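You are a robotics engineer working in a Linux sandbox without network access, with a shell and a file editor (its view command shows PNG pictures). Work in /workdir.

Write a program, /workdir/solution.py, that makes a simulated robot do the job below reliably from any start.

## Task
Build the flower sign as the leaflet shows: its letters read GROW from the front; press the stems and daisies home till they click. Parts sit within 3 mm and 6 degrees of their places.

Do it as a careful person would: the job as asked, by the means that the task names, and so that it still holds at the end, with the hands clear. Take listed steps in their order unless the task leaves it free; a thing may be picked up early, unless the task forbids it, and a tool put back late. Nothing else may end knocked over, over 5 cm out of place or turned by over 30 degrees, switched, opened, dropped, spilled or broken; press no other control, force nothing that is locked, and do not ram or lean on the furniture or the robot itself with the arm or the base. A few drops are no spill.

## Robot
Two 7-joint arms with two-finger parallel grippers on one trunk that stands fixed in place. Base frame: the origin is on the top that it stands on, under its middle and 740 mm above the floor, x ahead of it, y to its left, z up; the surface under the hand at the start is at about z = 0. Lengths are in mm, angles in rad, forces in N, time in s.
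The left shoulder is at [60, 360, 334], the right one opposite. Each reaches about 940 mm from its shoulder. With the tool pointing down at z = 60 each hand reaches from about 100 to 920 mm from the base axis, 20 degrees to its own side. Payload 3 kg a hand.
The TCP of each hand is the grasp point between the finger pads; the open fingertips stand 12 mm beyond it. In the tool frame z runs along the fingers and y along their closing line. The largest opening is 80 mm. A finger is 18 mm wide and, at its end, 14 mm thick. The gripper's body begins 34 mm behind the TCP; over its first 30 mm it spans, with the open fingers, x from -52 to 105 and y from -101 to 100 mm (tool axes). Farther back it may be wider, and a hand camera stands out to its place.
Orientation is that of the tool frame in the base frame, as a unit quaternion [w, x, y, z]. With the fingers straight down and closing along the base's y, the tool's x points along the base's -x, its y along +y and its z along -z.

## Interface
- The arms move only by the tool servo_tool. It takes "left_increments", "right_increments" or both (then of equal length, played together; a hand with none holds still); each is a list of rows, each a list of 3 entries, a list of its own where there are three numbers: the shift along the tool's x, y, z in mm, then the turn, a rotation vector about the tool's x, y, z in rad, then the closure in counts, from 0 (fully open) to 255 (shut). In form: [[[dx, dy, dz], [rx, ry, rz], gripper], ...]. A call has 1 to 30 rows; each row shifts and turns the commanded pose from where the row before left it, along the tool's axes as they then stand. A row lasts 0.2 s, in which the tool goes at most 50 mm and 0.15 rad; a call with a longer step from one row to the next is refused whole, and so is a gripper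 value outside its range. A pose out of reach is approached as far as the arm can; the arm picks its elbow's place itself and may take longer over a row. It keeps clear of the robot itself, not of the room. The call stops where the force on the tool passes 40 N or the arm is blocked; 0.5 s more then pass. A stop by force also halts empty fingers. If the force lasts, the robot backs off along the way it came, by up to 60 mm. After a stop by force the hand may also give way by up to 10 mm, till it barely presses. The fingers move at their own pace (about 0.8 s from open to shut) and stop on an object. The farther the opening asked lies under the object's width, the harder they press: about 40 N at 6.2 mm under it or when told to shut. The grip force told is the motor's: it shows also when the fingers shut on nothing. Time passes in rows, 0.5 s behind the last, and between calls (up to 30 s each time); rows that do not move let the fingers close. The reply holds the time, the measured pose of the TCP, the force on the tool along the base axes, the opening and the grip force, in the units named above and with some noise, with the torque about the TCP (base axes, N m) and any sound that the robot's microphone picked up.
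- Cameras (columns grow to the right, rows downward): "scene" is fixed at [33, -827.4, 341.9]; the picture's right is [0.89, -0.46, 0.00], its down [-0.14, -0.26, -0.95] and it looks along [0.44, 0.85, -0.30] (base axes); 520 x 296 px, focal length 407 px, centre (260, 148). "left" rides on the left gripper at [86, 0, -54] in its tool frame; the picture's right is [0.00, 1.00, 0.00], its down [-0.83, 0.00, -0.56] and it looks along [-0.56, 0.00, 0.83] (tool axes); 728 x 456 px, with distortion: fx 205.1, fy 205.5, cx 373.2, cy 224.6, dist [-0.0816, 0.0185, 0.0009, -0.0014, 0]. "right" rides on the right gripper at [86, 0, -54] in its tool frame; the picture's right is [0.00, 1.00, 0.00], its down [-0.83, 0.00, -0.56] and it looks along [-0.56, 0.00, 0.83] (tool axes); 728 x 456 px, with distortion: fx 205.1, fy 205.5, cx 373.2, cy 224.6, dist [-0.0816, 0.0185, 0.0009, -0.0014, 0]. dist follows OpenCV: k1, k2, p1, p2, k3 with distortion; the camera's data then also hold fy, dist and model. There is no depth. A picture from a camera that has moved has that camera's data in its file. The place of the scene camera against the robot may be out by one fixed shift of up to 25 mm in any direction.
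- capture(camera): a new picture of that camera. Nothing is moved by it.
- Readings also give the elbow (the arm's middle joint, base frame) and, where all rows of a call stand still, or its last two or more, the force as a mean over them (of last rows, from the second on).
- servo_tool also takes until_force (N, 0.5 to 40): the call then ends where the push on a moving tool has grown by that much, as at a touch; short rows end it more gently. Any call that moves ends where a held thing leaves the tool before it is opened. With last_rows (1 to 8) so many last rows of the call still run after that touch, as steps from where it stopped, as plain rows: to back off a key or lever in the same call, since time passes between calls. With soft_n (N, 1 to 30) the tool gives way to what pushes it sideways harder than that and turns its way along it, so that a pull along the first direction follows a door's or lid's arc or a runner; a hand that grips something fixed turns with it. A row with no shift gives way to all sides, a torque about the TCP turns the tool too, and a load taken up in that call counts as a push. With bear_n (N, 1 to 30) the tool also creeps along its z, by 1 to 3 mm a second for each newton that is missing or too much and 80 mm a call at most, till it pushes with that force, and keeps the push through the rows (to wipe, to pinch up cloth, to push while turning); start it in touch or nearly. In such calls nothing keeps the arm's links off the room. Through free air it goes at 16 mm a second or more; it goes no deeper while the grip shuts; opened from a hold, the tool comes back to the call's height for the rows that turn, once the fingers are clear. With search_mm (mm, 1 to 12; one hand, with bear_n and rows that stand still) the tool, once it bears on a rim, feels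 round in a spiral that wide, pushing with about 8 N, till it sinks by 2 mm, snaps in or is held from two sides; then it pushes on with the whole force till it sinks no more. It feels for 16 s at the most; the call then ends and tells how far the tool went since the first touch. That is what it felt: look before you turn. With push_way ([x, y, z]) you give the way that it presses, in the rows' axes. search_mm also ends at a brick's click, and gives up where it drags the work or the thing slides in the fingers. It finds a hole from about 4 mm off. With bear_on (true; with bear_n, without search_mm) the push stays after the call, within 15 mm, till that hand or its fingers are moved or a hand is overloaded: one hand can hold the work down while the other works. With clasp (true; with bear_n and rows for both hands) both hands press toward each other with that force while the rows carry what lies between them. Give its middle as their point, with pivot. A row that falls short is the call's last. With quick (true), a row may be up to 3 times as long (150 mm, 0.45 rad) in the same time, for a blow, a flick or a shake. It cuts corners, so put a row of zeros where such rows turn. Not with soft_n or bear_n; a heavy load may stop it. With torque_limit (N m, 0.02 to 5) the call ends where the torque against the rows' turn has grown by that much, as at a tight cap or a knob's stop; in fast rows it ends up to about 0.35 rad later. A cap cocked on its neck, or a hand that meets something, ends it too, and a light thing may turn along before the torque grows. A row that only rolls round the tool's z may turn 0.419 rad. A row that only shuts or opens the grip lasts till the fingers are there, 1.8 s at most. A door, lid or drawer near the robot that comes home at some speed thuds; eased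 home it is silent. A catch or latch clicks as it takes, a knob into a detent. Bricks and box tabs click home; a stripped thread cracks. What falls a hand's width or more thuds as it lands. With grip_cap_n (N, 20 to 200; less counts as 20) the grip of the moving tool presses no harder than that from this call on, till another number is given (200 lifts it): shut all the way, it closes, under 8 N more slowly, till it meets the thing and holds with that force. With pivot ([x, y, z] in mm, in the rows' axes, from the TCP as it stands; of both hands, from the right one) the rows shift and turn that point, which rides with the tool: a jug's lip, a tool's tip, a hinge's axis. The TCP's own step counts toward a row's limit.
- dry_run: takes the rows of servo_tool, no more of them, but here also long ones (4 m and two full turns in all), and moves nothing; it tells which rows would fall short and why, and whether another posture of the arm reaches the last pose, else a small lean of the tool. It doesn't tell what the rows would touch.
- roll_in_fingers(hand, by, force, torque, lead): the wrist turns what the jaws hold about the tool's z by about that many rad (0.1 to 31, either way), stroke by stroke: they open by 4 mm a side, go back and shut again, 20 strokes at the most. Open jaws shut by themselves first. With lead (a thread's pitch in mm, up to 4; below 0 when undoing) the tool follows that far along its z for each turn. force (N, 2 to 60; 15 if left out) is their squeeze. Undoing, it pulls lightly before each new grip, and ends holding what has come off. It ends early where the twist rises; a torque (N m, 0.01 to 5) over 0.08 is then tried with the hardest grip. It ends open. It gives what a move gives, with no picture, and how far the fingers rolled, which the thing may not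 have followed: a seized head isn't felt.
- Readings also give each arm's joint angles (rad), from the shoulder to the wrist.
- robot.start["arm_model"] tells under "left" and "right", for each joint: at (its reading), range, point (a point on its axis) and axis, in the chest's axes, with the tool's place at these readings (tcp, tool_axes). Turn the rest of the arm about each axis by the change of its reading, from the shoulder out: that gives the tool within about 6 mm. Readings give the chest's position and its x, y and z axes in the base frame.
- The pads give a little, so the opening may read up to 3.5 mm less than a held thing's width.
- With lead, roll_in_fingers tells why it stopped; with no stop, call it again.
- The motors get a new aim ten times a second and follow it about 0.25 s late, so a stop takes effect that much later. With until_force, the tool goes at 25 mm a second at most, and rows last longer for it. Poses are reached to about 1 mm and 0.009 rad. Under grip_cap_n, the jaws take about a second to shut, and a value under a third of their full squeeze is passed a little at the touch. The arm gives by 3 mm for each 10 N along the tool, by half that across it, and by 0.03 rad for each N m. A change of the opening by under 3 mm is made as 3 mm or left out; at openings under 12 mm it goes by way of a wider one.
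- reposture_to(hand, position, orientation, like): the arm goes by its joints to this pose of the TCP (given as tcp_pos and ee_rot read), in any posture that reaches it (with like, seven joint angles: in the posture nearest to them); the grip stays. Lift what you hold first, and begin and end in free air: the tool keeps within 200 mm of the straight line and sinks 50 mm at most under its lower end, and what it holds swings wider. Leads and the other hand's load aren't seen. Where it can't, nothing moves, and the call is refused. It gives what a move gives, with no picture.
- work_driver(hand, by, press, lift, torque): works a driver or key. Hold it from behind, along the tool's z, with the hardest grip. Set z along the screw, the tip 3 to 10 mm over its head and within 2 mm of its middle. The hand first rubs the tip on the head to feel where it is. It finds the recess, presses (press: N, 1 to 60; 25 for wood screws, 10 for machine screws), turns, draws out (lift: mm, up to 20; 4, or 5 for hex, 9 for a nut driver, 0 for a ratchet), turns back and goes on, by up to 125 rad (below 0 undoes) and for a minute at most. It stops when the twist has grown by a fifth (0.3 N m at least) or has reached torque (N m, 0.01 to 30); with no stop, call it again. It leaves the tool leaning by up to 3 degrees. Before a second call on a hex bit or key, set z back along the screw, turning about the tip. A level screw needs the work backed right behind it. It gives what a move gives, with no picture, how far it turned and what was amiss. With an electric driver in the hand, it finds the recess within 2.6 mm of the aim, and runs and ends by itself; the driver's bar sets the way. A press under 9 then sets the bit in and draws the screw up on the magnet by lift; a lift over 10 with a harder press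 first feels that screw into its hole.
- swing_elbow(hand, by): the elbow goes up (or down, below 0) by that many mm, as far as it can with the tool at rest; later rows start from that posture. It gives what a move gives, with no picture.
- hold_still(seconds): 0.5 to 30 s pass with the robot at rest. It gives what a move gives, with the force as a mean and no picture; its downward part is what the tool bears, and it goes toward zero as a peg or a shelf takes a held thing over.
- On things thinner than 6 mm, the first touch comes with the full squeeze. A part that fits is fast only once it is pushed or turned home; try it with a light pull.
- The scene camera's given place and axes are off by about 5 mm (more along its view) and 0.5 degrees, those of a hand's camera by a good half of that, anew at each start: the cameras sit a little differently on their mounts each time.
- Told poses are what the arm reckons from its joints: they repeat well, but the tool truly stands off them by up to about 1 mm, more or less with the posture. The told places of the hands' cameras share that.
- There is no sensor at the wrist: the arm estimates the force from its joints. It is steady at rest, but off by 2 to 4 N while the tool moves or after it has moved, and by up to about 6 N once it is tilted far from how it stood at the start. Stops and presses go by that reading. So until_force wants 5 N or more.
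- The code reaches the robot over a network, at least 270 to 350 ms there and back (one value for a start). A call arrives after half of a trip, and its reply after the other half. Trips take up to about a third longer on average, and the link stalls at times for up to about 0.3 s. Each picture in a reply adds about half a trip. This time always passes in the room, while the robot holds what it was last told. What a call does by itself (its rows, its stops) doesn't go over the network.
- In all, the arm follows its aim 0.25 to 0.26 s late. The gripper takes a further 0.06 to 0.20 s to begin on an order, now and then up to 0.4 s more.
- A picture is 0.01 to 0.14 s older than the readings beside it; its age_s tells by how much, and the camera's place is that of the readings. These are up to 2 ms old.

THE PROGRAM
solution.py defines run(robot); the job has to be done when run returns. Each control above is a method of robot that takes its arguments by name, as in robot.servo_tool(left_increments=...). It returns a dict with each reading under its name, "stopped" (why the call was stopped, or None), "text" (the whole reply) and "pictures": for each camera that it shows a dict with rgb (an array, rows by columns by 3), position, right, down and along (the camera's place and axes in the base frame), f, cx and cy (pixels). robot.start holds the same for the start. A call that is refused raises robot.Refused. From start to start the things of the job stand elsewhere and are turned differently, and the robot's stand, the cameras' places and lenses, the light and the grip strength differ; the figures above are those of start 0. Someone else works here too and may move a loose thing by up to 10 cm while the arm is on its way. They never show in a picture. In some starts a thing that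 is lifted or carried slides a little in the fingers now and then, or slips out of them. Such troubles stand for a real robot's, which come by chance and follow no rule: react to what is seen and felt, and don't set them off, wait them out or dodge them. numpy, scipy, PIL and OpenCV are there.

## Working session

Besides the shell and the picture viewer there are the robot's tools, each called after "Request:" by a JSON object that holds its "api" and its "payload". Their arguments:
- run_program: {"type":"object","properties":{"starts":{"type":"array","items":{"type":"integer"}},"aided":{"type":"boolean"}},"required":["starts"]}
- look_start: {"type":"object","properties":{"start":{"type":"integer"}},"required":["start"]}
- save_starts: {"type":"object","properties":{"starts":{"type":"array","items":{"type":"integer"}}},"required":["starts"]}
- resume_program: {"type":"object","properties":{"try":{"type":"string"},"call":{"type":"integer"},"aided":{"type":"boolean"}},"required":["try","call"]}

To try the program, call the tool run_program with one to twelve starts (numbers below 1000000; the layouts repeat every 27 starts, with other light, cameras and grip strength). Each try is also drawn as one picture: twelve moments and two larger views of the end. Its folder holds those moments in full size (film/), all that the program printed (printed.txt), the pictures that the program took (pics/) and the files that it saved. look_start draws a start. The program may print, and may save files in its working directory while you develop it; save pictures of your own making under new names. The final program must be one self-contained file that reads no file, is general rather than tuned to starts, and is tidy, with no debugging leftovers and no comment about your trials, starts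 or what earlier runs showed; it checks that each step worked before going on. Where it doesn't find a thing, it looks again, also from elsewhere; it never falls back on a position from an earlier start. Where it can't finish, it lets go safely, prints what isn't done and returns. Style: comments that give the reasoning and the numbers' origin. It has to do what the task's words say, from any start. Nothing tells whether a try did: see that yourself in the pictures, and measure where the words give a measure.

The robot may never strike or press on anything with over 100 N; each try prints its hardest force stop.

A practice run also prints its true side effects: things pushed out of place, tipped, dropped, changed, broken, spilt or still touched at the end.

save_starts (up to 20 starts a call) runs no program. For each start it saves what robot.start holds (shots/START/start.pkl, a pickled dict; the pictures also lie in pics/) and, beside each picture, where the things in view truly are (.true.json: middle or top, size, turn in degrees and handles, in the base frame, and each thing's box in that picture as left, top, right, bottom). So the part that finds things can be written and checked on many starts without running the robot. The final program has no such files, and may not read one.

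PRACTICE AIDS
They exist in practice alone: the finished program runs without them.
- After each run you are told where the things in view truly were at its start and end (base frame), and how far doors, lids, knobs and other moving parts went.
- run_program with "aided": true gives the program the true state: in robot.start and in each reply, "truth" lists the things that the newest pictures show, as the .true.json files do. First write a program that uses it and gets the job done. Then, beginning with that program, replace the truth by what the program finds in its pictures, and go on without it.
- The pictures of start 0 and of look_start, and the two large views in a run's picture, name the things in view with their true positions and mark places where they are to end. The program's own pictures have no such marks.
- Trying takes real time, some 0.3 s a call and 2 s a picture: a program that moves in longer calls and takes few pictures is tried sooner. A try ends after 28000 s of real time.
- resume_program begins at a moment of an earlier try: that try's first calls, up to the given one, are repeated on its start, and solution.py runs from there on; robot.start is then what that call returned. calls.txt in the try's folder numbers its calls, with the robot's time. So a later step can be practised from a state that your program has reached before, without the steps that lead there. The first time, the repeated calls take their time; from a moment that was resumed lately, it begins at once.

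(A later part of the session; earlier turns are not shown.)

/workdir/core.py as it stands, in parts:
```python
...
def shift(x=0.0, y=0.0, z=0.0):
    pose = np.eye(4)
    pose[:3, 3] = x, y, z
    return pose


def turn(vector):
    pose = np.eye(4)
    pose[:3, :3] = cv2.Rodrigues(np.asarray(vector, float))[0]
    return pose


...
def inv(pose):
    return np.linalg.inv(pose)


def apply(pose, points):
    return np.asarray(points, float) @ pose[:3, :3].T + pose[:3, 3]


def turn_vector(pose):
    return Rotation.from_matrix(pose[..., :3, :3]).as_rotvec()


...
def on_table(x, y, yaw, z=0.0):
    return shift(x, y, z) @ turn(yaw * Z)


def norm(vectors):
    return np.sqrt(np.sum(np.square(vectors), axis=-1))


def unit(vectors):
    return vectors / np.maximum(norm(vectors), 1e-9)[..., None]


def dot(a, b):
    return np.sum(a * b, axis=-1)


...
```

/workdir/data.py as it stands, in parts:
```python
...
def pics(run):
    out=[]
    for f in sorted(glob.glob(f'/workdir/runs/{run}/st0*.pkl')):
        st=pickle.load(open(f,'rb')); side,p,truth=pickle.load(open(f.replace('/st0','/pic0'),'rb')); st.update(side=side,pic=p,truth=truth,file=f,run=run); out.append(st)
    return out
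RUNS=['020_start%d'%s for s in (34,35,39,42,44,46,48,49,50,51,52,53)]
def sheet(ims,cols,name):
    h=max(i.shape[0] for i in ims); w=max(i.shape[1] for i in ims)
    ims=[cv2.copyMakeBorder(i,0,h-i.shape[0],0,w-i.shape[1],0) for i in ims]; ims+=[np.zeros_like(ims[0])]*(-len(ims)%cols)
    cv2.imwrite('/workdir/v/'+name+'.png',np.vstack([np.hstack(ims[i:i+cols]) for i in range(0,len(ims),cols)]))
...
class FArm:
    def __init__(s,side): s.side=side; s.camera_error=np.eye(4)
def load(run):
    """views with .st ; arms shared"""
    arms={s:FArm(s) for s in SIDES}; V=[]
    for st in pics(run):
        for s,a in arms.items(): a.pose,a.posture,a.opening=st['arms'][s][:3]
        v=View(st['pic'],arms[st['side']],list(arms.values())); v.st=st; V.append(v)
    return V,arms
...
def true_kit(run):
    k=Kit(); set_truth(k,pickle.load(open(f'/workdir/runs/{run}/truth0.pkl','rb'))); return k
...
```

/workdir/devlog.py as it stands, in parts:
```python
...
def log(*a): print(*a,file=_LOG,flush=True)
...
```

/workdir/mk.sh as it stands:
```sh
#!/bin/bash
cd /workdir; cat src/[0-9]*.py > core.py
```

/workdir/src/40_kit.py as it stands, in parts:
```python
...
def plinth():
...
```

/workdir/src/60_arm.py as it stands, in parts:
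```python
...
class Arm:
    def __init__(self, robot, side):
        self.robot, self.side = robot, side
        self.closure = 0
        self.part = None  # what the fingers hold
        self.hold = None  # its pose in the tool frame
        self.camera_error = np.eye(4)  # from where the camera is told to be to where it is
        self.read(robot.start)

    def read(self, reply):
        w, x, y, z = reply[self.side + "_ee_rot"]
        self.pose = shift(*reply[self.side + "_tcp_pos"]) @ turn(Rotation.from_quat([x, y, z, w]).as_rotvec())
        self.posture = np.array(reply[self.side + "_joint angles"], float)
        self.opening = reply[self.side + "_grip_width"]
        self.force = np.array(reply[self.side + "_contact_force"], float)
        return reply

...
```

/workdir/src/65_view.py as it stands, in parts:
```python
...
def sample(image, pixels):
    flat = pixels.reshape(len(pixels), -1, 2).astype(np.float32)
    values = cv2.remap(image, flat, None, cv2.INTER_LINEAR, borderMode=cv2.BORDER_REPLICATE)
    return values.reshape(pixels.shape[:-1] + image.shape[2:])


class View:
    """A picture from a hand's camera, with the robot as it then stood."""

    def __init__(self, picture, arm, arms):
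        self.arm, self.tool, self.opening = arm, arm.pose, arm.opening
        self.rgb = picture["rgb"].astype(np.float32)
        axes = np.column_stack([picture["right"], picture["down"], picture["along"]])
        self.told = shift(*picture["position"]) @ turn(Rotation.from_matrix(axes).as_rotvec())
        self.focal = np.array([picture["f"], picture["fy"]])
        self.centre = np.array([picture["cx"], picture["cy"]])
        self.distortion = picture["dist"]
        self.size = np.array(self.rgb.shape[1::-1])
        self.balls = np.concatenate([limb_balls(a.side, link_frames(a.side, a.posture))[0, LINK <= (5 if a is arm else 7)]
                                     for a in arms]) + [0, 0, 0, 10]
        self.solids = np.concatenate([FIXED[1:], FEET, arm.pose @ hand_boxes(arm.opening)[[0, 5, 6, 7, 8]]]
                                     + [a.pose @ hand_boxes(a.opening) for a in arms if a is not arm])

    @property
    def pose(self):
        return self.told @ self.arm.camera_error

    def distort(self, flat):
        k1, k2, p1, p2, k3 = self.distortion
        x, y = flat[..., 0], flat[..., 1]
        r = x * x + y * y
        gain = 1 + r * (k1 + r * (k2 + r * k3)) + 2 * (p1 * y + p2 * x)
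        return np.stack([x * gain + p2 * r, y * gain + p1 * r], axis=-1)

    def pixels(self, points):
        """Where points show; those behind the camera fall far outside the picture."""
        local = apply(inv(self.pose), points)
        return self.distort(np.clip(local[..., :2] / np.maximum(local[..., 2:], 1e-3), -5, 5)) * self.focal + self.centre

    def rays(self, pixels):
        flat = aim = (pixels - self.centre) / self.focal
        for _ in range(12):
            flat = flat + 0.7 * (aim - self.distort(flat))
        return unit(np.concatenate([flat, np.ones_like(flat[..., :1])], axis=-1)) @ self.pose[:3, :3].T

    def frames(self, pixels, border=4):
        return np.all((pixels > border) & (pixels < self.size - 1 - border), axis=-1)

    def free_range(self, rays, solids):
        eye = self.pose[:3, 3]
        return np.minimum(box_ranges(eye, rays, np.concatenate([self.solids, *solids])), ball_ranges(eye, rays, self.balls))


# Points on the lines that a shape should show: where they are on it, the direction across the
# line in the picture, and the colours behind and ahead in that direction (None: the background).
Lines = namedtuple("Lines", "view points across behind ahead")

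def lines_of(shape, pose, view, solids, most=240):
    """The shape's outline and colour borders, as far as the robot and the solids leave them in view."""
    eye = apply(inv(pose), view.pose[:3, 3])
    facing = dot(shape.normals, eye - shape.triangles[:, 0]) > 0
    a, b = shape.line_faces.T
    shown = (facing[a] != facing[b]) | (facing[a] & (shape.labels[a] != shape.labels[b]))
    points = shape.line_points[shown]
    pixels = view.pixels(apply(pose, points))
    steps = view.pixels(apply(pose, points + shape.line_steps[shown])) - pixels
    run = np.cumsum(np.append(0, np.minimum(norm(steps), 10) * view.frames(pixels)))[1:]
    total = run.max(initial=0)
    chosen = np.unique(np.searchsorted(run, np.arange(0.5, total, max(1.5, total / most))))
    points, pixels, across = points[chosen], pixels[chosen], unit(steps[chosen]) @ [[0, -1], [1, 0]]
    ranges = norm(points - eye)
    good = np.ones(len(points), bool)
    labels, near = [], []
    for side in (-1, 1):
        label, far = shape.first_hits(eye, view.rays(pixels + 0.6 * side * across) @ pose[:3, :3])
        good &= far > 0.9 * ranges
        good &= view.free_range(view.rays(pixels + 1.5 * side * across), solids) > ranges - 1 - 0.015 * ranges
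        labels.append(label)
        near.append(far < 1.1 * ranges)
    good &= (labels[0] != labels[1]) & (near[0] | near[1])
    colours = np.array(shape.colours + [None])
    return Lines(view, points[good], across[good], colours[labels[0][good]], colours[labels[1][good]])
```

View /workdir/v/a.png

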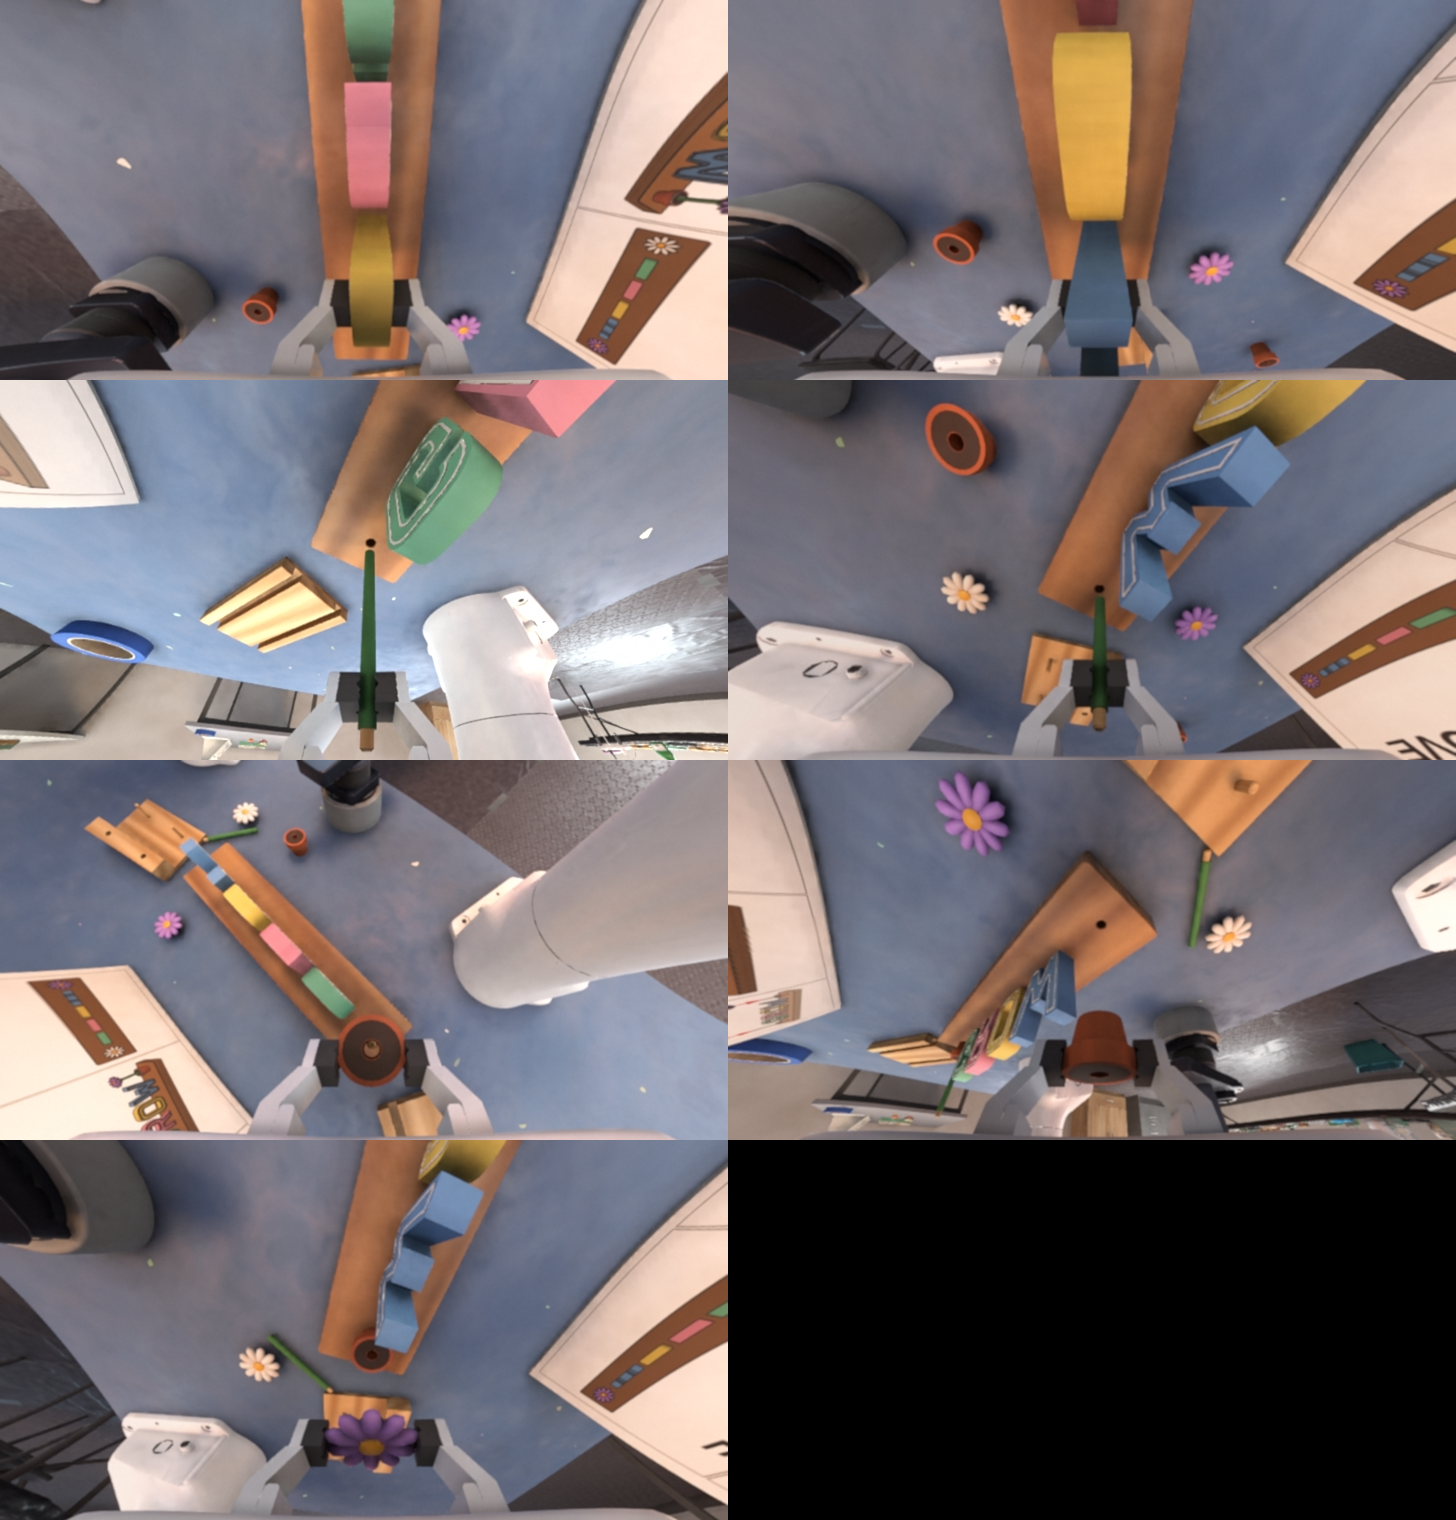

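```bash
cd /workdir; cat > t6.py <<'E'
from data import *
# leaf colour + pot/daisy zoom
import sys
S=[]
for run in RUNS:
    for st in pics(run):
        if st['tag'].startswith(('close','lifted','gripped')) and 'stem' in st['tag'] and 'pot' not in st['tag']:
            rgb=st['pic']['rgb'].astype(float); L=np.log(rgb+8); u=L[...,0]-L[...,1]; v=L[...,2]-L[...,1]
            m=(u<-0.15)&(v<-0.15); m[:, :340]=0; m[:,410:]=0; m[:230]=0; m[345:]=0
            m=cv2.erode(m.astype(np.uint8),np.ones((3,3)))>0
            if m.sum()>50: S.append([np.median(u[m]),np.median(v[m]),np.median(rgb[m][:,1])])
S=np.array(S); print(len(S),np.percentile(S,[5,25,50,75,95],axis=0))
E
OMP_NUM_THREADS=1 python3 t6.py
```

```text
54 [[-0.49 -0.52 40.3 ]
 [-0.42 -0.5  51.25]
 [-0.39 -0.48 61.5 ]
 [-0.37 -0.47 70.88]
 [-0.34 -0.44 77.7 ]]
```

```bash
cd /workdir; python3 - <<'E'
s=open('src/65_view.py').read()
s=s.replace('''class View:
    """A picture''','''# Colours as the logs of red / green and blue / green, against grey; read off pictures of the kit.
# Shade and glare move a colour toward grey, so it spreads along that way more than across it.
COLOURS = {"table": (-0.16, 0.22), "blue": (-0.29, 0.28), "green": (-0.37, -0.14), "leaf": (-0.47, -0.42),
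           "pink": (0.37, 0.12), "purple": (0.25, 0.46), "yellow": (0.11, -0.58), "amber": (0.21, -0.82),
           "wood": (0.25, -0.28), "clay": (0.54, -0.30), "white": (0.01, -0.01), "dark": (0.24, -0.10)}
COLOUR_NUMBER = {name: i for i, name in enumerate(COLOURS)}
HUES = unit(np.array(list(COLOURS.values()), np.float32))
DEPTHS = norm(np.array(list(COLOURS.values()), np.float32))
SPREAD_ALONG = np.where(np.array(list(COLOURS)) == "table", 0.05, 0.06 + 0.1 * DEPTHS).astype(np.float32)
SPREAD_ACROSS = np.where(np.isin(list(COLOURS), ("table", "blue")), 0.03, 0.045 + 0.03 * DEPTHS).astype(np.float32)


def chroma(rgb):
    logs = np.log(rgb + 8)  # the 8 keeps the grain of dark places from counting
    return logs[..., ::2] - logs[..., 1:2]


class View:
    """A picture''')
s=s.replace('''for a in arms if a is not arm])

    @property''','''for a in arms if a is not arm])
        self.maps = {}
        self.balance()

    def balance(self):
        """Takes the camera's colour cast and exposure from the blue table top, if enough of it shows."""
        pixels = np.stack(np.meshgrid(np.arange(8, self.size[0], 8), np.arange(8, 300, 8)), axis=-1).reshape(-1, 2)
        rays, eye = self.rays(pixels), self.pose[:3, 3]
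        spots = eye - rays * eye[2] / np.minimum(rays[:, 2:], -1e-3)
        rgb = self.rgb[pixels[:, 1], pixels[:, 0]]
        table = (norm(spots - [280, 0, 0]) < 600) & (norm(chroma(rgb) - self.arm.cast - COLOURS["table"]) < 0.16)
        self.brightness = np.median(rgb[table if table.sum() > 100 else ...].max(axis=1))
        if table.sum() > 400:
            self.arm.cast = np.median(chroma(rgb[table]), axis=0) - COLOURS["table"]
        self.cast = self.arm.cast.astype(np.float32)

    def chances(self, rgb):
        """For each pixel value the chance of each of the COLOURS."""
        tint = chroma(rgb) - self.cast
        along, across = tint @ HUES.T - DEPTHS, tint @ (HUES[:, ::-1] * np.float32([1, -1])).T
        off = (along / SPREAD_ALONG) ** 2 + (across / SPREAD_ACROSS) ** 2
        odds = (1 + off / 8) ** -5 / (SPREAD_ALONG * SPREAD_ACROSS)
        light = rgb.max(axis=-1) / self.brightness
        odds[..., COLOUR_NUMBER["dark"]] /= 1 + (light / 0.75) ** 8
        chances = odds / (odds.sum(axis=-1, keepdims=True) + 0.5)
        chances[..., COLOUR_NUMBER["white"]] *= 1 - 1 / (1 + (light / 0.8) ** 6)
        return chances

    def map(self, colour):
        if not self.maps:
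            chances = self.chances(cv2.GaussianBlur(self.rgb, (0, 0), 0.6))
            self.maps = {name: (255 * chances[..., i]).astype(np.uint8) for name, i in COLOUR_NUMBER.items()}
        return self.maps[colour]

    @property''')
s=s.replace('''the colours behind and ahead in that direction (None: the background).''','''the colours' numbers behind and ahead in that direction (-1: background).''')
s=s.replace('colours = np.array(shape.colours + [None])','colours = np.array([COLOUR_NUMBER[name] for name in shape.colours] + [-1])')
open('src/65_view.py','w').write(s)
s=open('src/40_kit.py').read().replace('"paper"','"white"'); open('src/40_kit.py','w').write(s)
s=open('src/60_arm.py').read().replace('''to where it is
        self.read''','''to where it is
        self.cast = np.array([0.08, -0.06])  # the chroma of grey in its pictures
        self.read'''); open('src/60_arm.py','w').write(s)
s=open('data.py').read().replace("s.camera_error=np.eye(4)","s.camera_error=np.eye(4); s.cast=np.array([.08,-.06])"); open('data.py','w').write(s)
E
./mk.sh; cat > t7.py <<'E'
from data import *
import time,sys
col=dict(table=(90,70,60),green=(0,255,0),pink=(200,120,255),yellow=(0,255,255),blue=(255,120,0),leaf=(0,130,0),wood=(60,140,210),clay=(0,0,255),dark=(40,40,90),amber=(0,190,255),white=(255,255,255),purple=(255,0,200))
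P=np.array([col[c] for c in COLOURS],np.float32)
ims=[]
for r,i in ((0,1),(3,2),(5,28),(8,5),(9,6),(10,34)):
    V,arms=load(RUNS[r]); v=V[i]; t=time.time(); v.map('wood'); print(time.time()-t,v.cast,v.brightness)
    M=np.stack([v.map(c) for c in COLOURS],-1)/255.
    ims.append((M@P).astype(np.uint8)[:400])
sheet(ims,2,'a')
E
OMP_NUM_THREADS=1 python3 t7.py
```

```text
0.10785746574401855 [ 0.11 -0.07] 126.0
0.06011772155761719 [ 0.05 -0.04] 125.0
0.07126593589782715 [ 0.17 -0.12] 127.0
0.04981827735900879 [ 0.14 -0.12] 139.0
0.05016636848449707 [ 0.03 -0.02] 172.0Traceback (most recent call last):
  File "/workdir/t7.py", line 7, in <module>
    V,arms=load(RUNS[r]); v=V[i]; t=time.time(); v.map('wood'); print(time.time()-t,v.cast,v.brightness)
                            ~^^^
IndexError: list index out of range
```

View /workdir/v/a.png

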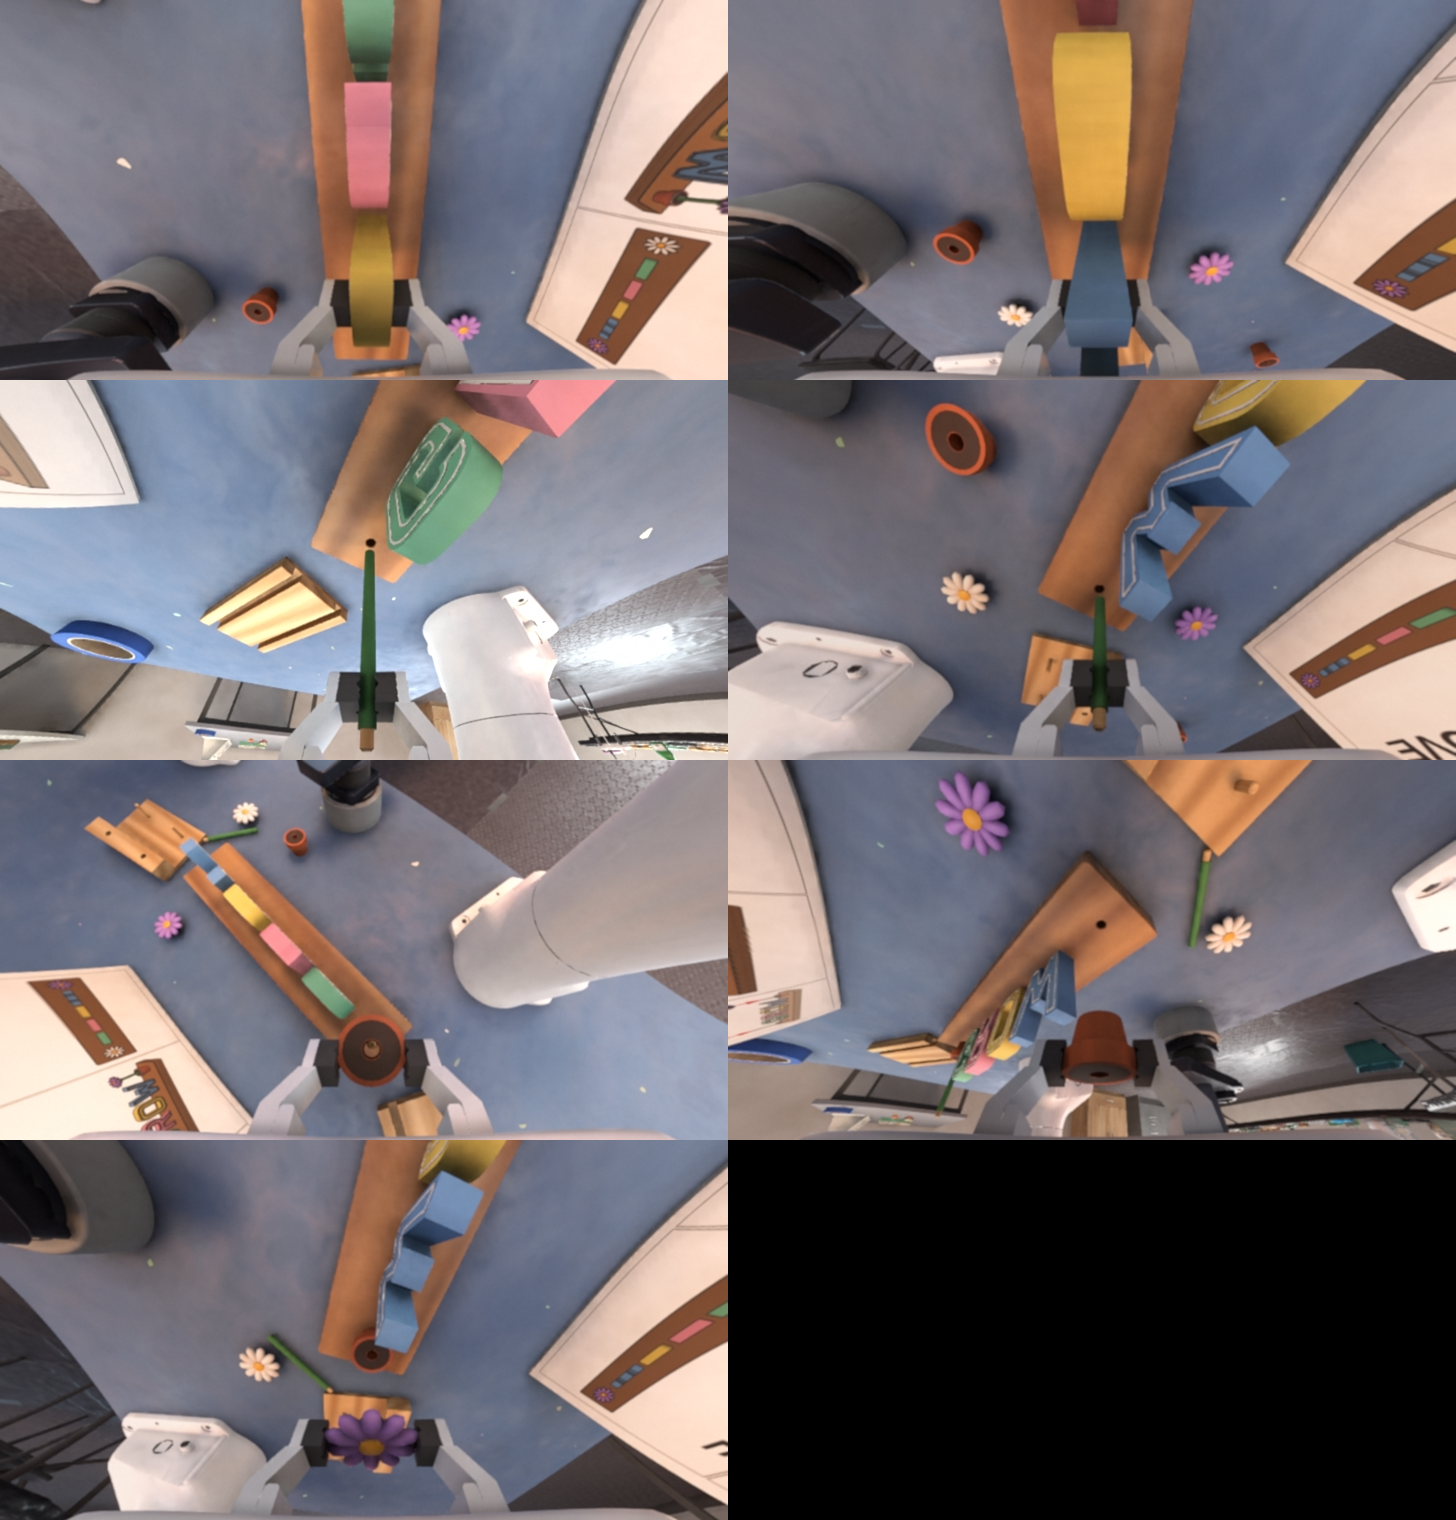

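```bash
cd /workdir; sed -i 's/(10,34))/(11,9))/' t7.py; OMP_NUM_THREADS=1 python3 t7.py
```

```text
0.10436487197875977 [ 0.11 -0.07] 126.0
0.08298492431640625 [ 0.05 -0.04] 125.0
0.06270265579223633 [ 0.17 -0.12] 127.0
0.05819344520568848 [ 0.14 -0.12] 139.0
0.05583834648132324 [ 0.03 -0.02] 172.0
0.054792165756225586 [ 0.1  -0.07] 124.0
```

View /workdir/v/a.png

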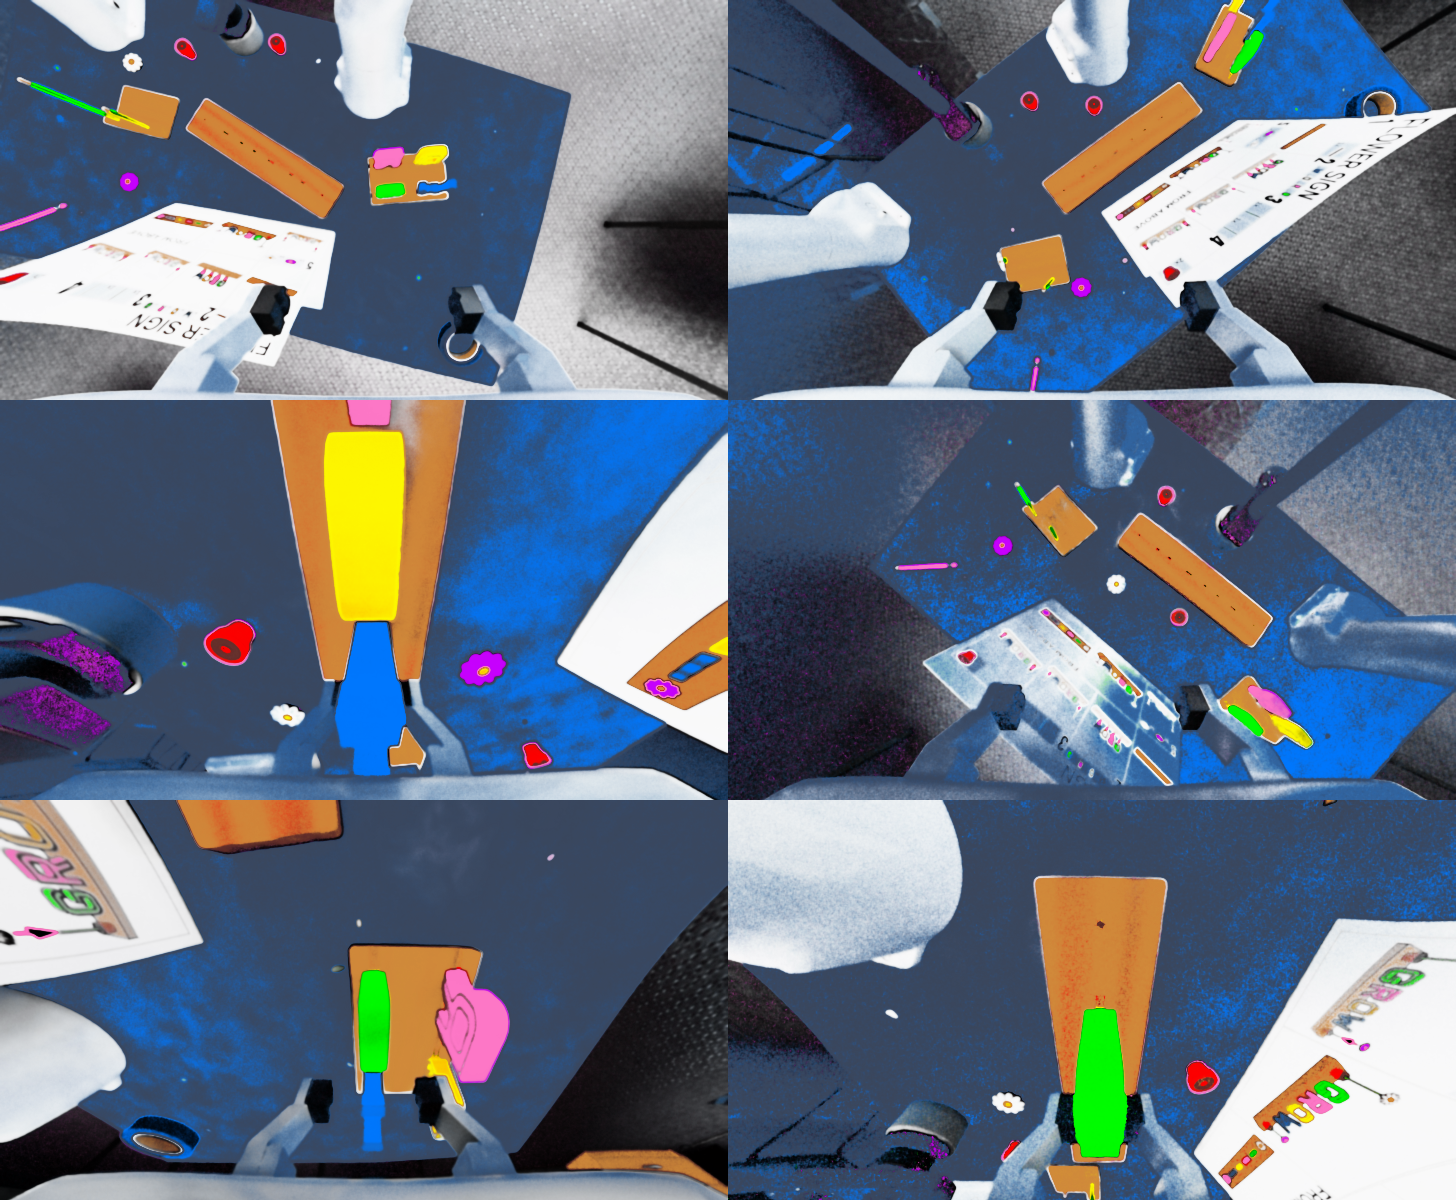

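```bash
cd /workdir; python3 - <<'E'
s=open('src/65_view.py').read()
a=s.index('    def balance(self):'); b=s.index('    def chances(self')
s=s[:a]+'''    def balance(self):
        """Takes the exposure from the table top, and the camera's colour cast from it and the wood.

        Glare moves those two colours opposite ways, so it cancels in their mean.
        """
        pixels = np.stack(np.meshgrid(np.arange(4, self.size[0], 5), np.arange(4, 300, 5)), axis=-1).reshape(-1, 2)
        rays, eye = self.rays(pixels), self.pose[:3, 3]
        spots = eye - rays * eye[2] / np.minimum(rays[:, 2:], -1e-3)
        rgb = self.rgb[pixels[:, 1], pixels[:, 0]]
        casts = chroma(rgb) - np.array([COLOURS["table"], COLOURS["wood"]])[:, None]
        table, wood = (norm(spots - [280, 0, 0]) < 600) & (norm(casts - self.arm.cast) < 0.17)
        self.brightness = np.median(rgb[table if table.sum() > 200 else ...].max(axis=1))
        if table.sum() > 800 and wood.sum() > 80:
            self.arm.cast = (np.median(casts[0, table], axis=0) + np.median(casts[1, wood], axis=0)) / 2
        self.cast = self.arm.cast.astype(np.float32)

'''+s[b:]
s=s.replace('''        chances[..., COLOUR_NUMBER["white"]] *= 1 - 1 / (1 + (light / 0.8) ** 6)
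        return chances
''','''        chances[..., COLOUR_NUMBER["white"]] *= 1 - 1 / (1 + (light / 0.8) ** 6)
        for name, likes in BLURS_INTO.items():
            chances[..., COLOUR_NUMBER[name]] += sum(share * chances[..., COLOUR_NUMBER[like]] for like, share in likes.items())
        return chances
''')
s=s.replace('''COLOUR_NUMBER = {''','''# The pictures blur colour more than brightness: what thin or small patches may be taken for.
BLURS_INTO = {"leaf": {"green": 1.0, "yellow": 0.6}, "amber": {"yellow": 1.0, "wood": 0.6}, "dark": {"clay": 0.8}}
COLOUR_NUMBER = {''')
open('src/65_view.py','w').write(s)
E
cat > src/70_fit.py <<'E'
# --------------------------------------------------------------------------------------------
# Fitting shapes to pictures. A twist is a small shift and turn (six numbers) in some frame.
# --------------------------------------------------------------------------------------------

STEP = 0.5  # px between samples across a line
# How far a told tool pose is off from one posture to the next: "up to about 1 mm".
POSTURE_ERROR = np.array([0.4, 0.4, 0.4, 0.001, 0.001, 0.001])
# How far a camera is off its mount: "a good half" of 5 mm and 0.5 degrees, and more along its view.
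MOUNT_ERROR = np.array([3.0, 3.0, 5.0, 0.008, 0.008, 0.008])


def twisted(twist):
    return shift(*twist[:3]) @ turn(twist[3:])


def twist_of(pose):
    return np.append(pose[:3, 3], turn_vector(pose))


def find_edges(lines, pose, reach):
    """For each point of the lines: how many px across it the picture shows its edge, and how plainly.

    An edge is a steep change that has the right colours on its two sides.
    """
    view, across = lines.view, lines.across[:, None]
    offsets = np.arange(-reach - 4, reach + 4.01, STEP)
    track = view.pixels(apply(pose, lines.points))[:, None] + offsets[:, None] * across
    rgb = sum(sample(view.rgb, track + aside * across @ [[0, 1], [-1, 0]]) for aside in (-1, 0, 1)) / 3
    light = rgb.mean(axis=2)
    slope = norm(np.roll(rgb, -1, axis=1) - np.roll(rgb, 1, axis=1)) / (light.mean(axis=1, keepdims=True) + 20)
    chances = view.chances(rgb)
    behind, ahead = (chances[np.arange(len(rgb)), :, colour] for colour in (lines.behind, lines.ahead))
    behind, ahead = (np.where(colour[:, None] < 0, 1 - 0.7 * other, own)
                     for colour, own, other in ((lines.behind, behind, ahead), (lines.ahead, ahead, behind)))
    behind, ahead = ((np.roll(chance, 3 * way, axis=1) + np.roll(chance, 6 * way, axis=1)) / 2
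                     for chance, way in ((behind, 1), (ahead, -1)))
    # A hole is told by being darker than what is round it.
    darkening = np.clip(8 * np.log((np.roll(light, 2, axis=1) + 8) / (np.roll(light, -2, axis=1) + 8)), -1, 1)
    behind = np.where(lines.behind[:, None] == COLOUR_NUMBER["dark"], np.maximum(-darkening, 0), behind)
    ahead = np.where(lines.ahead[:, None] == COLOUR_NUMBER["dark"], np.maximum(darkening, 0), ahead)
    peaks = (slope >= np.roll(slope, 1, axis=1)) & (slope >= np.roll(slope, -1, axis=1)) & (np.abs(offsets) <= reach)
    plain = peaks * slope / (slope + 0.1) * (0.1 + 0.9 * behind) * (0.1 + 0.9 * ahead)
    best = np.argmax(plain / (1 + (offsets / reach) ** 2), axis=1)
    near = np.clip(best[:, None] + np.arange(-2, 3), 0, len(offsets) - 1)
    weights = np.take_along_axis(slope, near, axis=1) ** 2 + 1e-9
    weights -= 0.9 * weights.min(axis=1, keepdims=True)
    return dot(weights, offsets[near]) / weights.sum(axis=1), plain[np.arange(len(rgb)), best]


def edge_rates(lines, pose, frame):
    """By how many px each point moves across its line for a twist of the shape in that frame."""
    points = apply(pose, lines.points)
    pixels = lines.view.pixels(points + 0.1 * np.vstack([np.zeros(3), frame[:3, :3].T])[:, None])
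    pull = dot(pixels[1:] - pixels[0], lines.across).T / 0.1
    return np.hstack([pull, np.cross(apply(inv(frame), points), pull)])


def solve_twists(equations, spreads, offsets, scale):
    """The twists that best meet the edges, are small against their spreads and undo the offsets.

    Each equation stands for one picture: rates for the twists, rates for the error of the arm's
    posture (None if that doesn't enter), the edges' offsets and their weights. Edges that
    disagree by much more than the scale lose their say. Returns the twists and their spreads.
    """
    count = len(spreads)
    spreads = np.concatenate([spreads] + [POSTURE_ERROR] * len(equations))
    rates = []
    for i, (shared, own, _, _) in enumerate(equations):
        rates.append(np.pad(shared, ((0, 0), (0, len(spreads) - count))))
        if own is not None:
            rates[-1][:, count + 6 * i:count + 6 * i + 6] = own
    rates = np.concatenate(rates) * spreads
    misses, weights = (np.concatenate([equation[k] for equation in equations]) for k in (2, 3))
    prior = -np.pad(offsets, (0, len(spreads) - count)) / spreads
    twists = np.zeros(len(spreads))
    for width in (3 * scale, 1.5 * scale, scale, scale):
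        # Neighbouring points err alike, so each counts as if it were good to about 1 px only.
        weighted = rates.T * weights / (1 + ((misses - rates @ twists) / width) ** 2) ** 2 / max(1, scale ** 2)
        spread = np.linalg.inv(weighted @ rates + np.eye(len(spreads)))
        twists = spread @ (weighted @ misses + prior)
    return (twists * spreads)[:count], (np.sqrt(np.diag(spread)) * spreads)[:count]


# A fit: the pose, the share of the lines that the pictures confirm, how many px of line that is
# out of, and how uncertain the pose is.
Fit = namedtuple("Fit", "pose match length spread")


def fit(shape, pose, views, solids, spreads, reaches=(6, 3, 2), frame=None, held=False):
    """Moves a shape till its lines lie on the pictures' edges; spreads say how far it may go.

    The spreads count in the frame, which is level at the shape's origin if none is given.
    """
    frame = on_table(*pose[:2, 3], 0, pose[2, 3]) if frame is None else frame
    start, spread, match, length = pose, np.array(spreads, float), 0.0, 0.0
    for reach in reaches:
        seen = [lines for lines in (lines_of(shape, pose, view, solids) for view in views) if len(lines.points) > 3]
        if not seen:
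            return Fit(pose, 0.0, 0.0, spread)
        edges = [find_edges(lines, pose, reach) for lines in seen]
        rates = [edge_rates(lines, pose, frame) for lines in seen]
        twist, spread = solve_twists([(rate, None if held else edge_rates(lines, pose, lines.view.tool), *edge)
                                      for lines, rate, edge in zip(seen, rates, edges)],
                                     spreads, twist_of(inv(frame) @ pose @ inv(start) @ frame), 0.3 + reach / 6)
        pose = frame @ twisted(twist) @ inv(frame) @ pose
        agreement = np.concatenate([plain / (1 + ((miss - rate @ twist) / 1.2) ** 4) for rate, (miss, plain) in zip(rates, edges)])
        match, length = agreement.mean(), len(agreement)
    return Fit(pose, match, length, spread)


def calibrate(arms, views, kit, things, reaches):
    """Finds where the cameras truly sit, and with that anew where the things stand on the table."""
    spreads = np.concatenate([MOUNT_ERROR] * len(arms) + [[20, 20, 1e-3, 1e-6, 1e-6, 0.2]] * len(things))
    for reach in reaches:
        equations = []
        frames = [shift(*thing.pose[:3, 3]) for thing in things]
        for view in views:
            parts = []
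            for k, thing in enumerate(things):
                lines = lines_of(thing.shape, thing.pose, view, kit.solids(but=[thing]))
                if len(lines.points) > 3:
                    rates = np.zeros((len(lines.points), len(arms) + len(things), 6))
                    rates[:, arms.index(view.arm)] = -edge_rates(lines, thing.pose, view.pose)
                    rates[:, len(arms) + k] = edge_rates(lines, thing.pose, frames[k])
                    parts.append((rates.reshape(len(rates), -1), edge_rates(lines, thing.pose, view.tool),
                                  *find_edges(lines, thing.pose, reach)))
            if parts:
                equations.append([np.concatenate(column) for column in zip(*parts)])
        offsets = np.concatenate([twist_of(arm.camera_error) for arm in arms] + [np.zeros(6 * len(things))])
        twists, spread = (values.reshape(-1, 6) for values in solve_twists(equations, spreads, offsets, 0.3 + reach / 6))
        for arm, twist in zip(arms, twists):
            arm.camera_error = arm.camera_error @ twisted(twist)
        for thing, frame, twist in zip(things, frames, twists[len(arms):]):
            thing.pose = frame @ twisted(twist) @ inv(frame) @ thing.pose
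    return spread[:len(arms)]


E
./mk.sh; cat > t8.py <<'E'
from data import *
import time,sys
def tw(a): t=twist_of(a.camera_error); return np.append(t[:3],1000*t[3:])
for run in RUNS:
    V,arms=load(run); k=true_kit(run); A=list(arms.values()); P0=k.plinth.pose.copy()
    t=time.time(); sp=calibrate(A,V[:6],k,[k.plinth],(8,4,2,2)); 
    print(run,'%.1fs'%(time.time()-t),'plinth',twist_of(inv(P0)@k.plinth.pose)[[0,1,5]]*[1,1,57.3])
    for a,s in zip(A,sp): print('   survey',a.side[0],tw(a),'+-',s*[1,1,1,1e3,1e3,1e3])
    W=[v for v in V if v.st['tag'].startswith(('over','done'))]
    # all views w/o masks for parts: use plinth-only masks from recorded poses
    class K:
        def solids(s,but): return s.cur
    kk=K()
    import core
    old=core.lines_of
    def lo(shape,pose,view,solids,most=240):
        S=[]
        for th in k.things[1:]:
            p=view.st['poses'].get(th.name)
            for sd,(ap,_,_,pn,h) in view.st['arms'].items():
                if pn==th.name: p=ap@h
            if p is None and view.st['tag']=='survey': p=th.pose
            if p is not None: S.append(p@th.solids)
        return old(shape,pose,view,S,most)
    core.lines_of=lo
    sp=calibrate(A,V[:6]+W,k,[k.plinth],(6,3,2,2)); core.lines_of=old
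    for a,s in zip(A,sp): print('   all   ',a.side[0],tw(a),'+-',s*[1,1,1,1e3,1e3,1e3])
    print('   plinth',twist_of(inv(P0)@k.plinth.pose)[[0,1,5]]*[1,1,57.3])
    pickle.dump(({a.side:a.camera_error for a in A},k.plinth.pose),open(f'runs/{run}/cal.pkl','wb'))
E
OMP_NUM_THREADS=1 python3 t8.py
```

```text
020_start34 0.1s plinth [-0.36 -0.36 -0.16]
   survey l [2.67 1.31 0.29 2.88 1.27 1.15] +- [1.67 1.62 1.36 3.03 2.97 2.66]
   survey r [ 2.18 -0.05 -0.86 -4.42 -2.51 -1.98] +- [1.23 2.07 1.78 3.27 2.29 2.36]
   all    l [ 3.78  0.52  0.89  1.52 -1.97  1.98] +- [0.38 0.4  0.29 1.19 1.18 0.89]
   all    r [ 2.36  1.34 -0.47 -1.66 -2.15 -2.31] +- [0.4  0.38 0.5  1.49 1.   1.24]
   plinth [-0.68 -0.58 -0.27]
020_start35 0.1s plinth [0.07 0.59 0.7 ]
   survey l [-0.56  0.3  -1.11 -0.22  0.43 -4.99] +- [1.7  2.04 2.78 2.82 3.42 2.74]
   survey r [ 0.07  4.21 -4.1  -5.19 -3.55  0.36] +- [2.03 1.55 2.11 3.06 3.72 3.07]
   all    l [-1.33  3.17  0.12  2.1   0.3  -2.52] +- [0.54 0.56 0.33 1.77 1.31 1.61]
   all    r [-0.37  4.18 -3.97 -4.98 -4.1   2.61] +- [1.9  1.49 2.06 3.03 3.63 2.18]
   plinth [0.59 0.52 0.56]
020_start39 0.1s plinth [ 0.67  0.83 -0.44]
   survey l [ 2.22 -0.69 -4.93  6.6   1.37  1.74] +- [1.71 1.66 1.35 3.38 2.95 2.95]
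   survey r [-0.28  1.14 -2.01 -2.04 -1.52  6.73] +- [1.21 1.98 1.89 2.58 2.28 2.4 ]
   all    l [ 3.48 -0.12 -3.1   9.17  1.01  1.  ] +- [0.31 0.37 0.25 1.15 0.86 0.91]
   all    r [ 0.15  2.01 -3.18 -0.91 -2.32  5.5 ] +- [0.32 0.37 0.3  1.37 1.02 0.89]
   plinth [ 0.14  0.63 -0.47]
020_start42 0.1s plinth [-1.31  0.4   0.24]
   survey l [ 1.39  2.12  1.   -4.53  2.29  0.46] +- [1.71 1.63 1.45 3.5  2.87 3.06]
   survey r [ 4.67  0.18 -3.08 -4.11 -1.11  4.75] +- [1.34 2.12 2.09 2.78 2.55 2.49]
   all    l [ 1.38  2.12  1.06 -4.45  2.28  0.46] +- [1.7  1.63 1.44 3.49 2.84 3.06]
   all    r [ 4.73  0.22 -3.04 -4.   -1.13  4.71] +- [1.32 2.1  2.08 2.77 2.54 2.48]
   plinth [-1.31  0.38  0.24]
020_start44 0.1s plinth [-0.75  1.2   0.34]
   survey l [ 1.13  1.49 -1.3   1.09  3.98  1.74] +- [1.43 1.92 1.52 2.65 2.53 2.12]
   survey r [ 1.93  0.34 -5.46 -2.99 -4.28 -1.25] +- [1.68 1.94 1.43 3.13 2.96 2.3 ]
   all    l [-1.5   1.95 -1.09  2.24  6.39  3.43] +- [0.52 0.49 0.33 1.35 1.17 1.22]
   all    r [ 2.79 -0.63 -6.67 -4.02 -6.49 -1.87] +- [0.54 0.48 0.32 1.22 1.32 1.03]
   plinth [-0.34  0.59  0.23]
020_start46 0.1s plinth [-0.38 -0.55 -0.12]
   survey l [ 2.52  1.71 -5.1  -3.52  0.02 -1.05] +- [1.73 1.87 1.49 3.31 3.03 2.59]
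   survey r [ 2.84 -2.06  1.62 -2.54  0.16  0.81] +- [1.35 1.96 1.56 2.46 2.43 2.31]
   all    l [ 1.05  1.35 -5.09 -3.74  1.04  1.48] +- [0.31 0.36 0.26 1.25 1.03 1.02]
   all    r [ 2.68 -3.05  0.72 -3.36 -0.08  0.62] +- [0.38 0.37 0.32 1.29 1.03 1.18]
   plinth [ 0.12 -1.07 -0.24]
020_start48 0.1s plinth [-0.42  1.4   0.41]
   survey l [ 1.7   1.56 -5.67  4.05  3.93 -2.48] +- [1.43 1.87 1.33 2.56 2.37 2.3 ]
   survey r [ 0.91  0.24  3.67 -1.33  3.22  0.15] +- [1.48 1.76 1.43 2.6  2.53 2.35]
   all    l [ 3.49 -4.58 -6.15 -4.73  0.19 -1.36] +- [0.54 0.64 0.55 1.49 1.4  0.92]
   all    r [-2.11 -2.09  5.18 -3.01  7.14  1.26] +- [0.25 0.27 0.2  0.9  0.82 0.83]
   plinth [0.72 0.48 0.3 ]
020_start49 0.1s plinth [-0.74 -0.35  0.5 ]
   survey l [ 0.42  0.36 -2.11  2.51 -2.42 -3.01] +- [1.21 1.96 1.97 2.63 2.38 2.4 ]
   survey r [ 0.09  0.48  3.73 -8.74 -5.3  -2.35] +- [1.65 1.55 1.34 3.29 2.87 2.86]
   all    l [ 0.28  0.6  -1.32  2.19 -3.21 -1.04] +- [1.07 1.7  1.93 2.63 2.35 1.78]
   all    r [ 0.77  0.27  6.81 -4.74 -6.95 -1.22] +- [0.32 0.38 0.22 0.97 0.86 1.35]
   plinth [-0.7   0.29  0.32]
020_start50 0.1s plinth [ 1.27  0.07 -0.32]
   survey l [ 2.46  0.74 -5.39 -1.69  4.31  5.24] +- [1.63 1.93 1.58 2.98 2.7  2.23]
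   survey r [ 0.12 -0.96 -1.61  0.71 -2.08  2.89] +- [1.63 1.94 1.64 2.91 2.73 2.21]
   all    l [ 1.24 -0.47 -5.86 -2.79  6.28  4.74] +- [0.37 0.37 0.27 1.13 0.89 1.  ]
   all    r [ 1.22 -0.75 -3.22  0.3  -3.7   1.26] +- [0.33 0.32 0.25 1.06 1.12 0.91]
   plinth [ 0.84 -0.09 -0.28]
020_start51 0.1s plinth [-1.49  0.32  0.14]
   survey l [ 2.23  0.46  2.18 -1.09 -1.62  4.1 ] +- [1.41 1.86 1.35 2.85 2.44 2.24]
   survey r [-0.17  2.02  0.58 -4.86  1.98  1.41] +- [1.47 2.02 1.38 3.1  2.6  2.22]
   all    l [ 2.6  -0.    2.1  -1.91 -1.39  3.14] +- [0.42 0.46 0.42 1.35 1.28 0.87]
   all    r [-1.06  3.08 -0.53 -3.48  3.09  0.95] +- [0.34 0.32 0.23 1.05 1.02 0.88]
   plinth [-0.75 -0.33  0.07]
020_start52 0.1s plinth [ 1.99  1.7  -0.1 ]
   survey l [-0.91 -0.07 -7.86 -3.85  0.49  2.2 ] +- [1.86 1.6  1.5  3.38 3.15 2.89]
   survey r [-2.99  3.06 -3.62 -2.34  1.17  3.75] +- [1.21 1.99 1.74 2.42 2.17 2.4 ]
   all    l [-3.21 -1.53 -7.07 -3.98  4.77  2.48] +- [0.77 0.76 0.66 1.87 1.79 2.37]
   all    r [-2.38  3.07 -3.99 -2.37  0.96  2.59] +- [1.19 1.98 1.75 2.43 2.17 2.27]
   plinth [ 1.66  0.8  -0.04]
020_start53 0.1s plinth [-0.96 -0.53 -0.25]
   survey l [ 0.63 -0.8   0.33  4.87  3.1  -0.05] +- [1.73 1.72 1.7  3.41 3.09 2.65]
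   survey r [ 1.67 -2.   -2.63 -2.71 -7.52  2.25] +- [1.38 2.04 1.83 3.12 2.72 2.36]
   all    l [ 1.09 -1.18  2.17  7.1   2.38 -1.92] +- [0.34 0.35 0.22 0.97 1.   0.88]
   all    r [ 2.96 -0.41  0.99 -0.12 -5.04  0.39] +- [0.39 0.51 0.43 1.72 1.17 0.92]
   plinth [-0.63 -0.36 -0.2 ]
```

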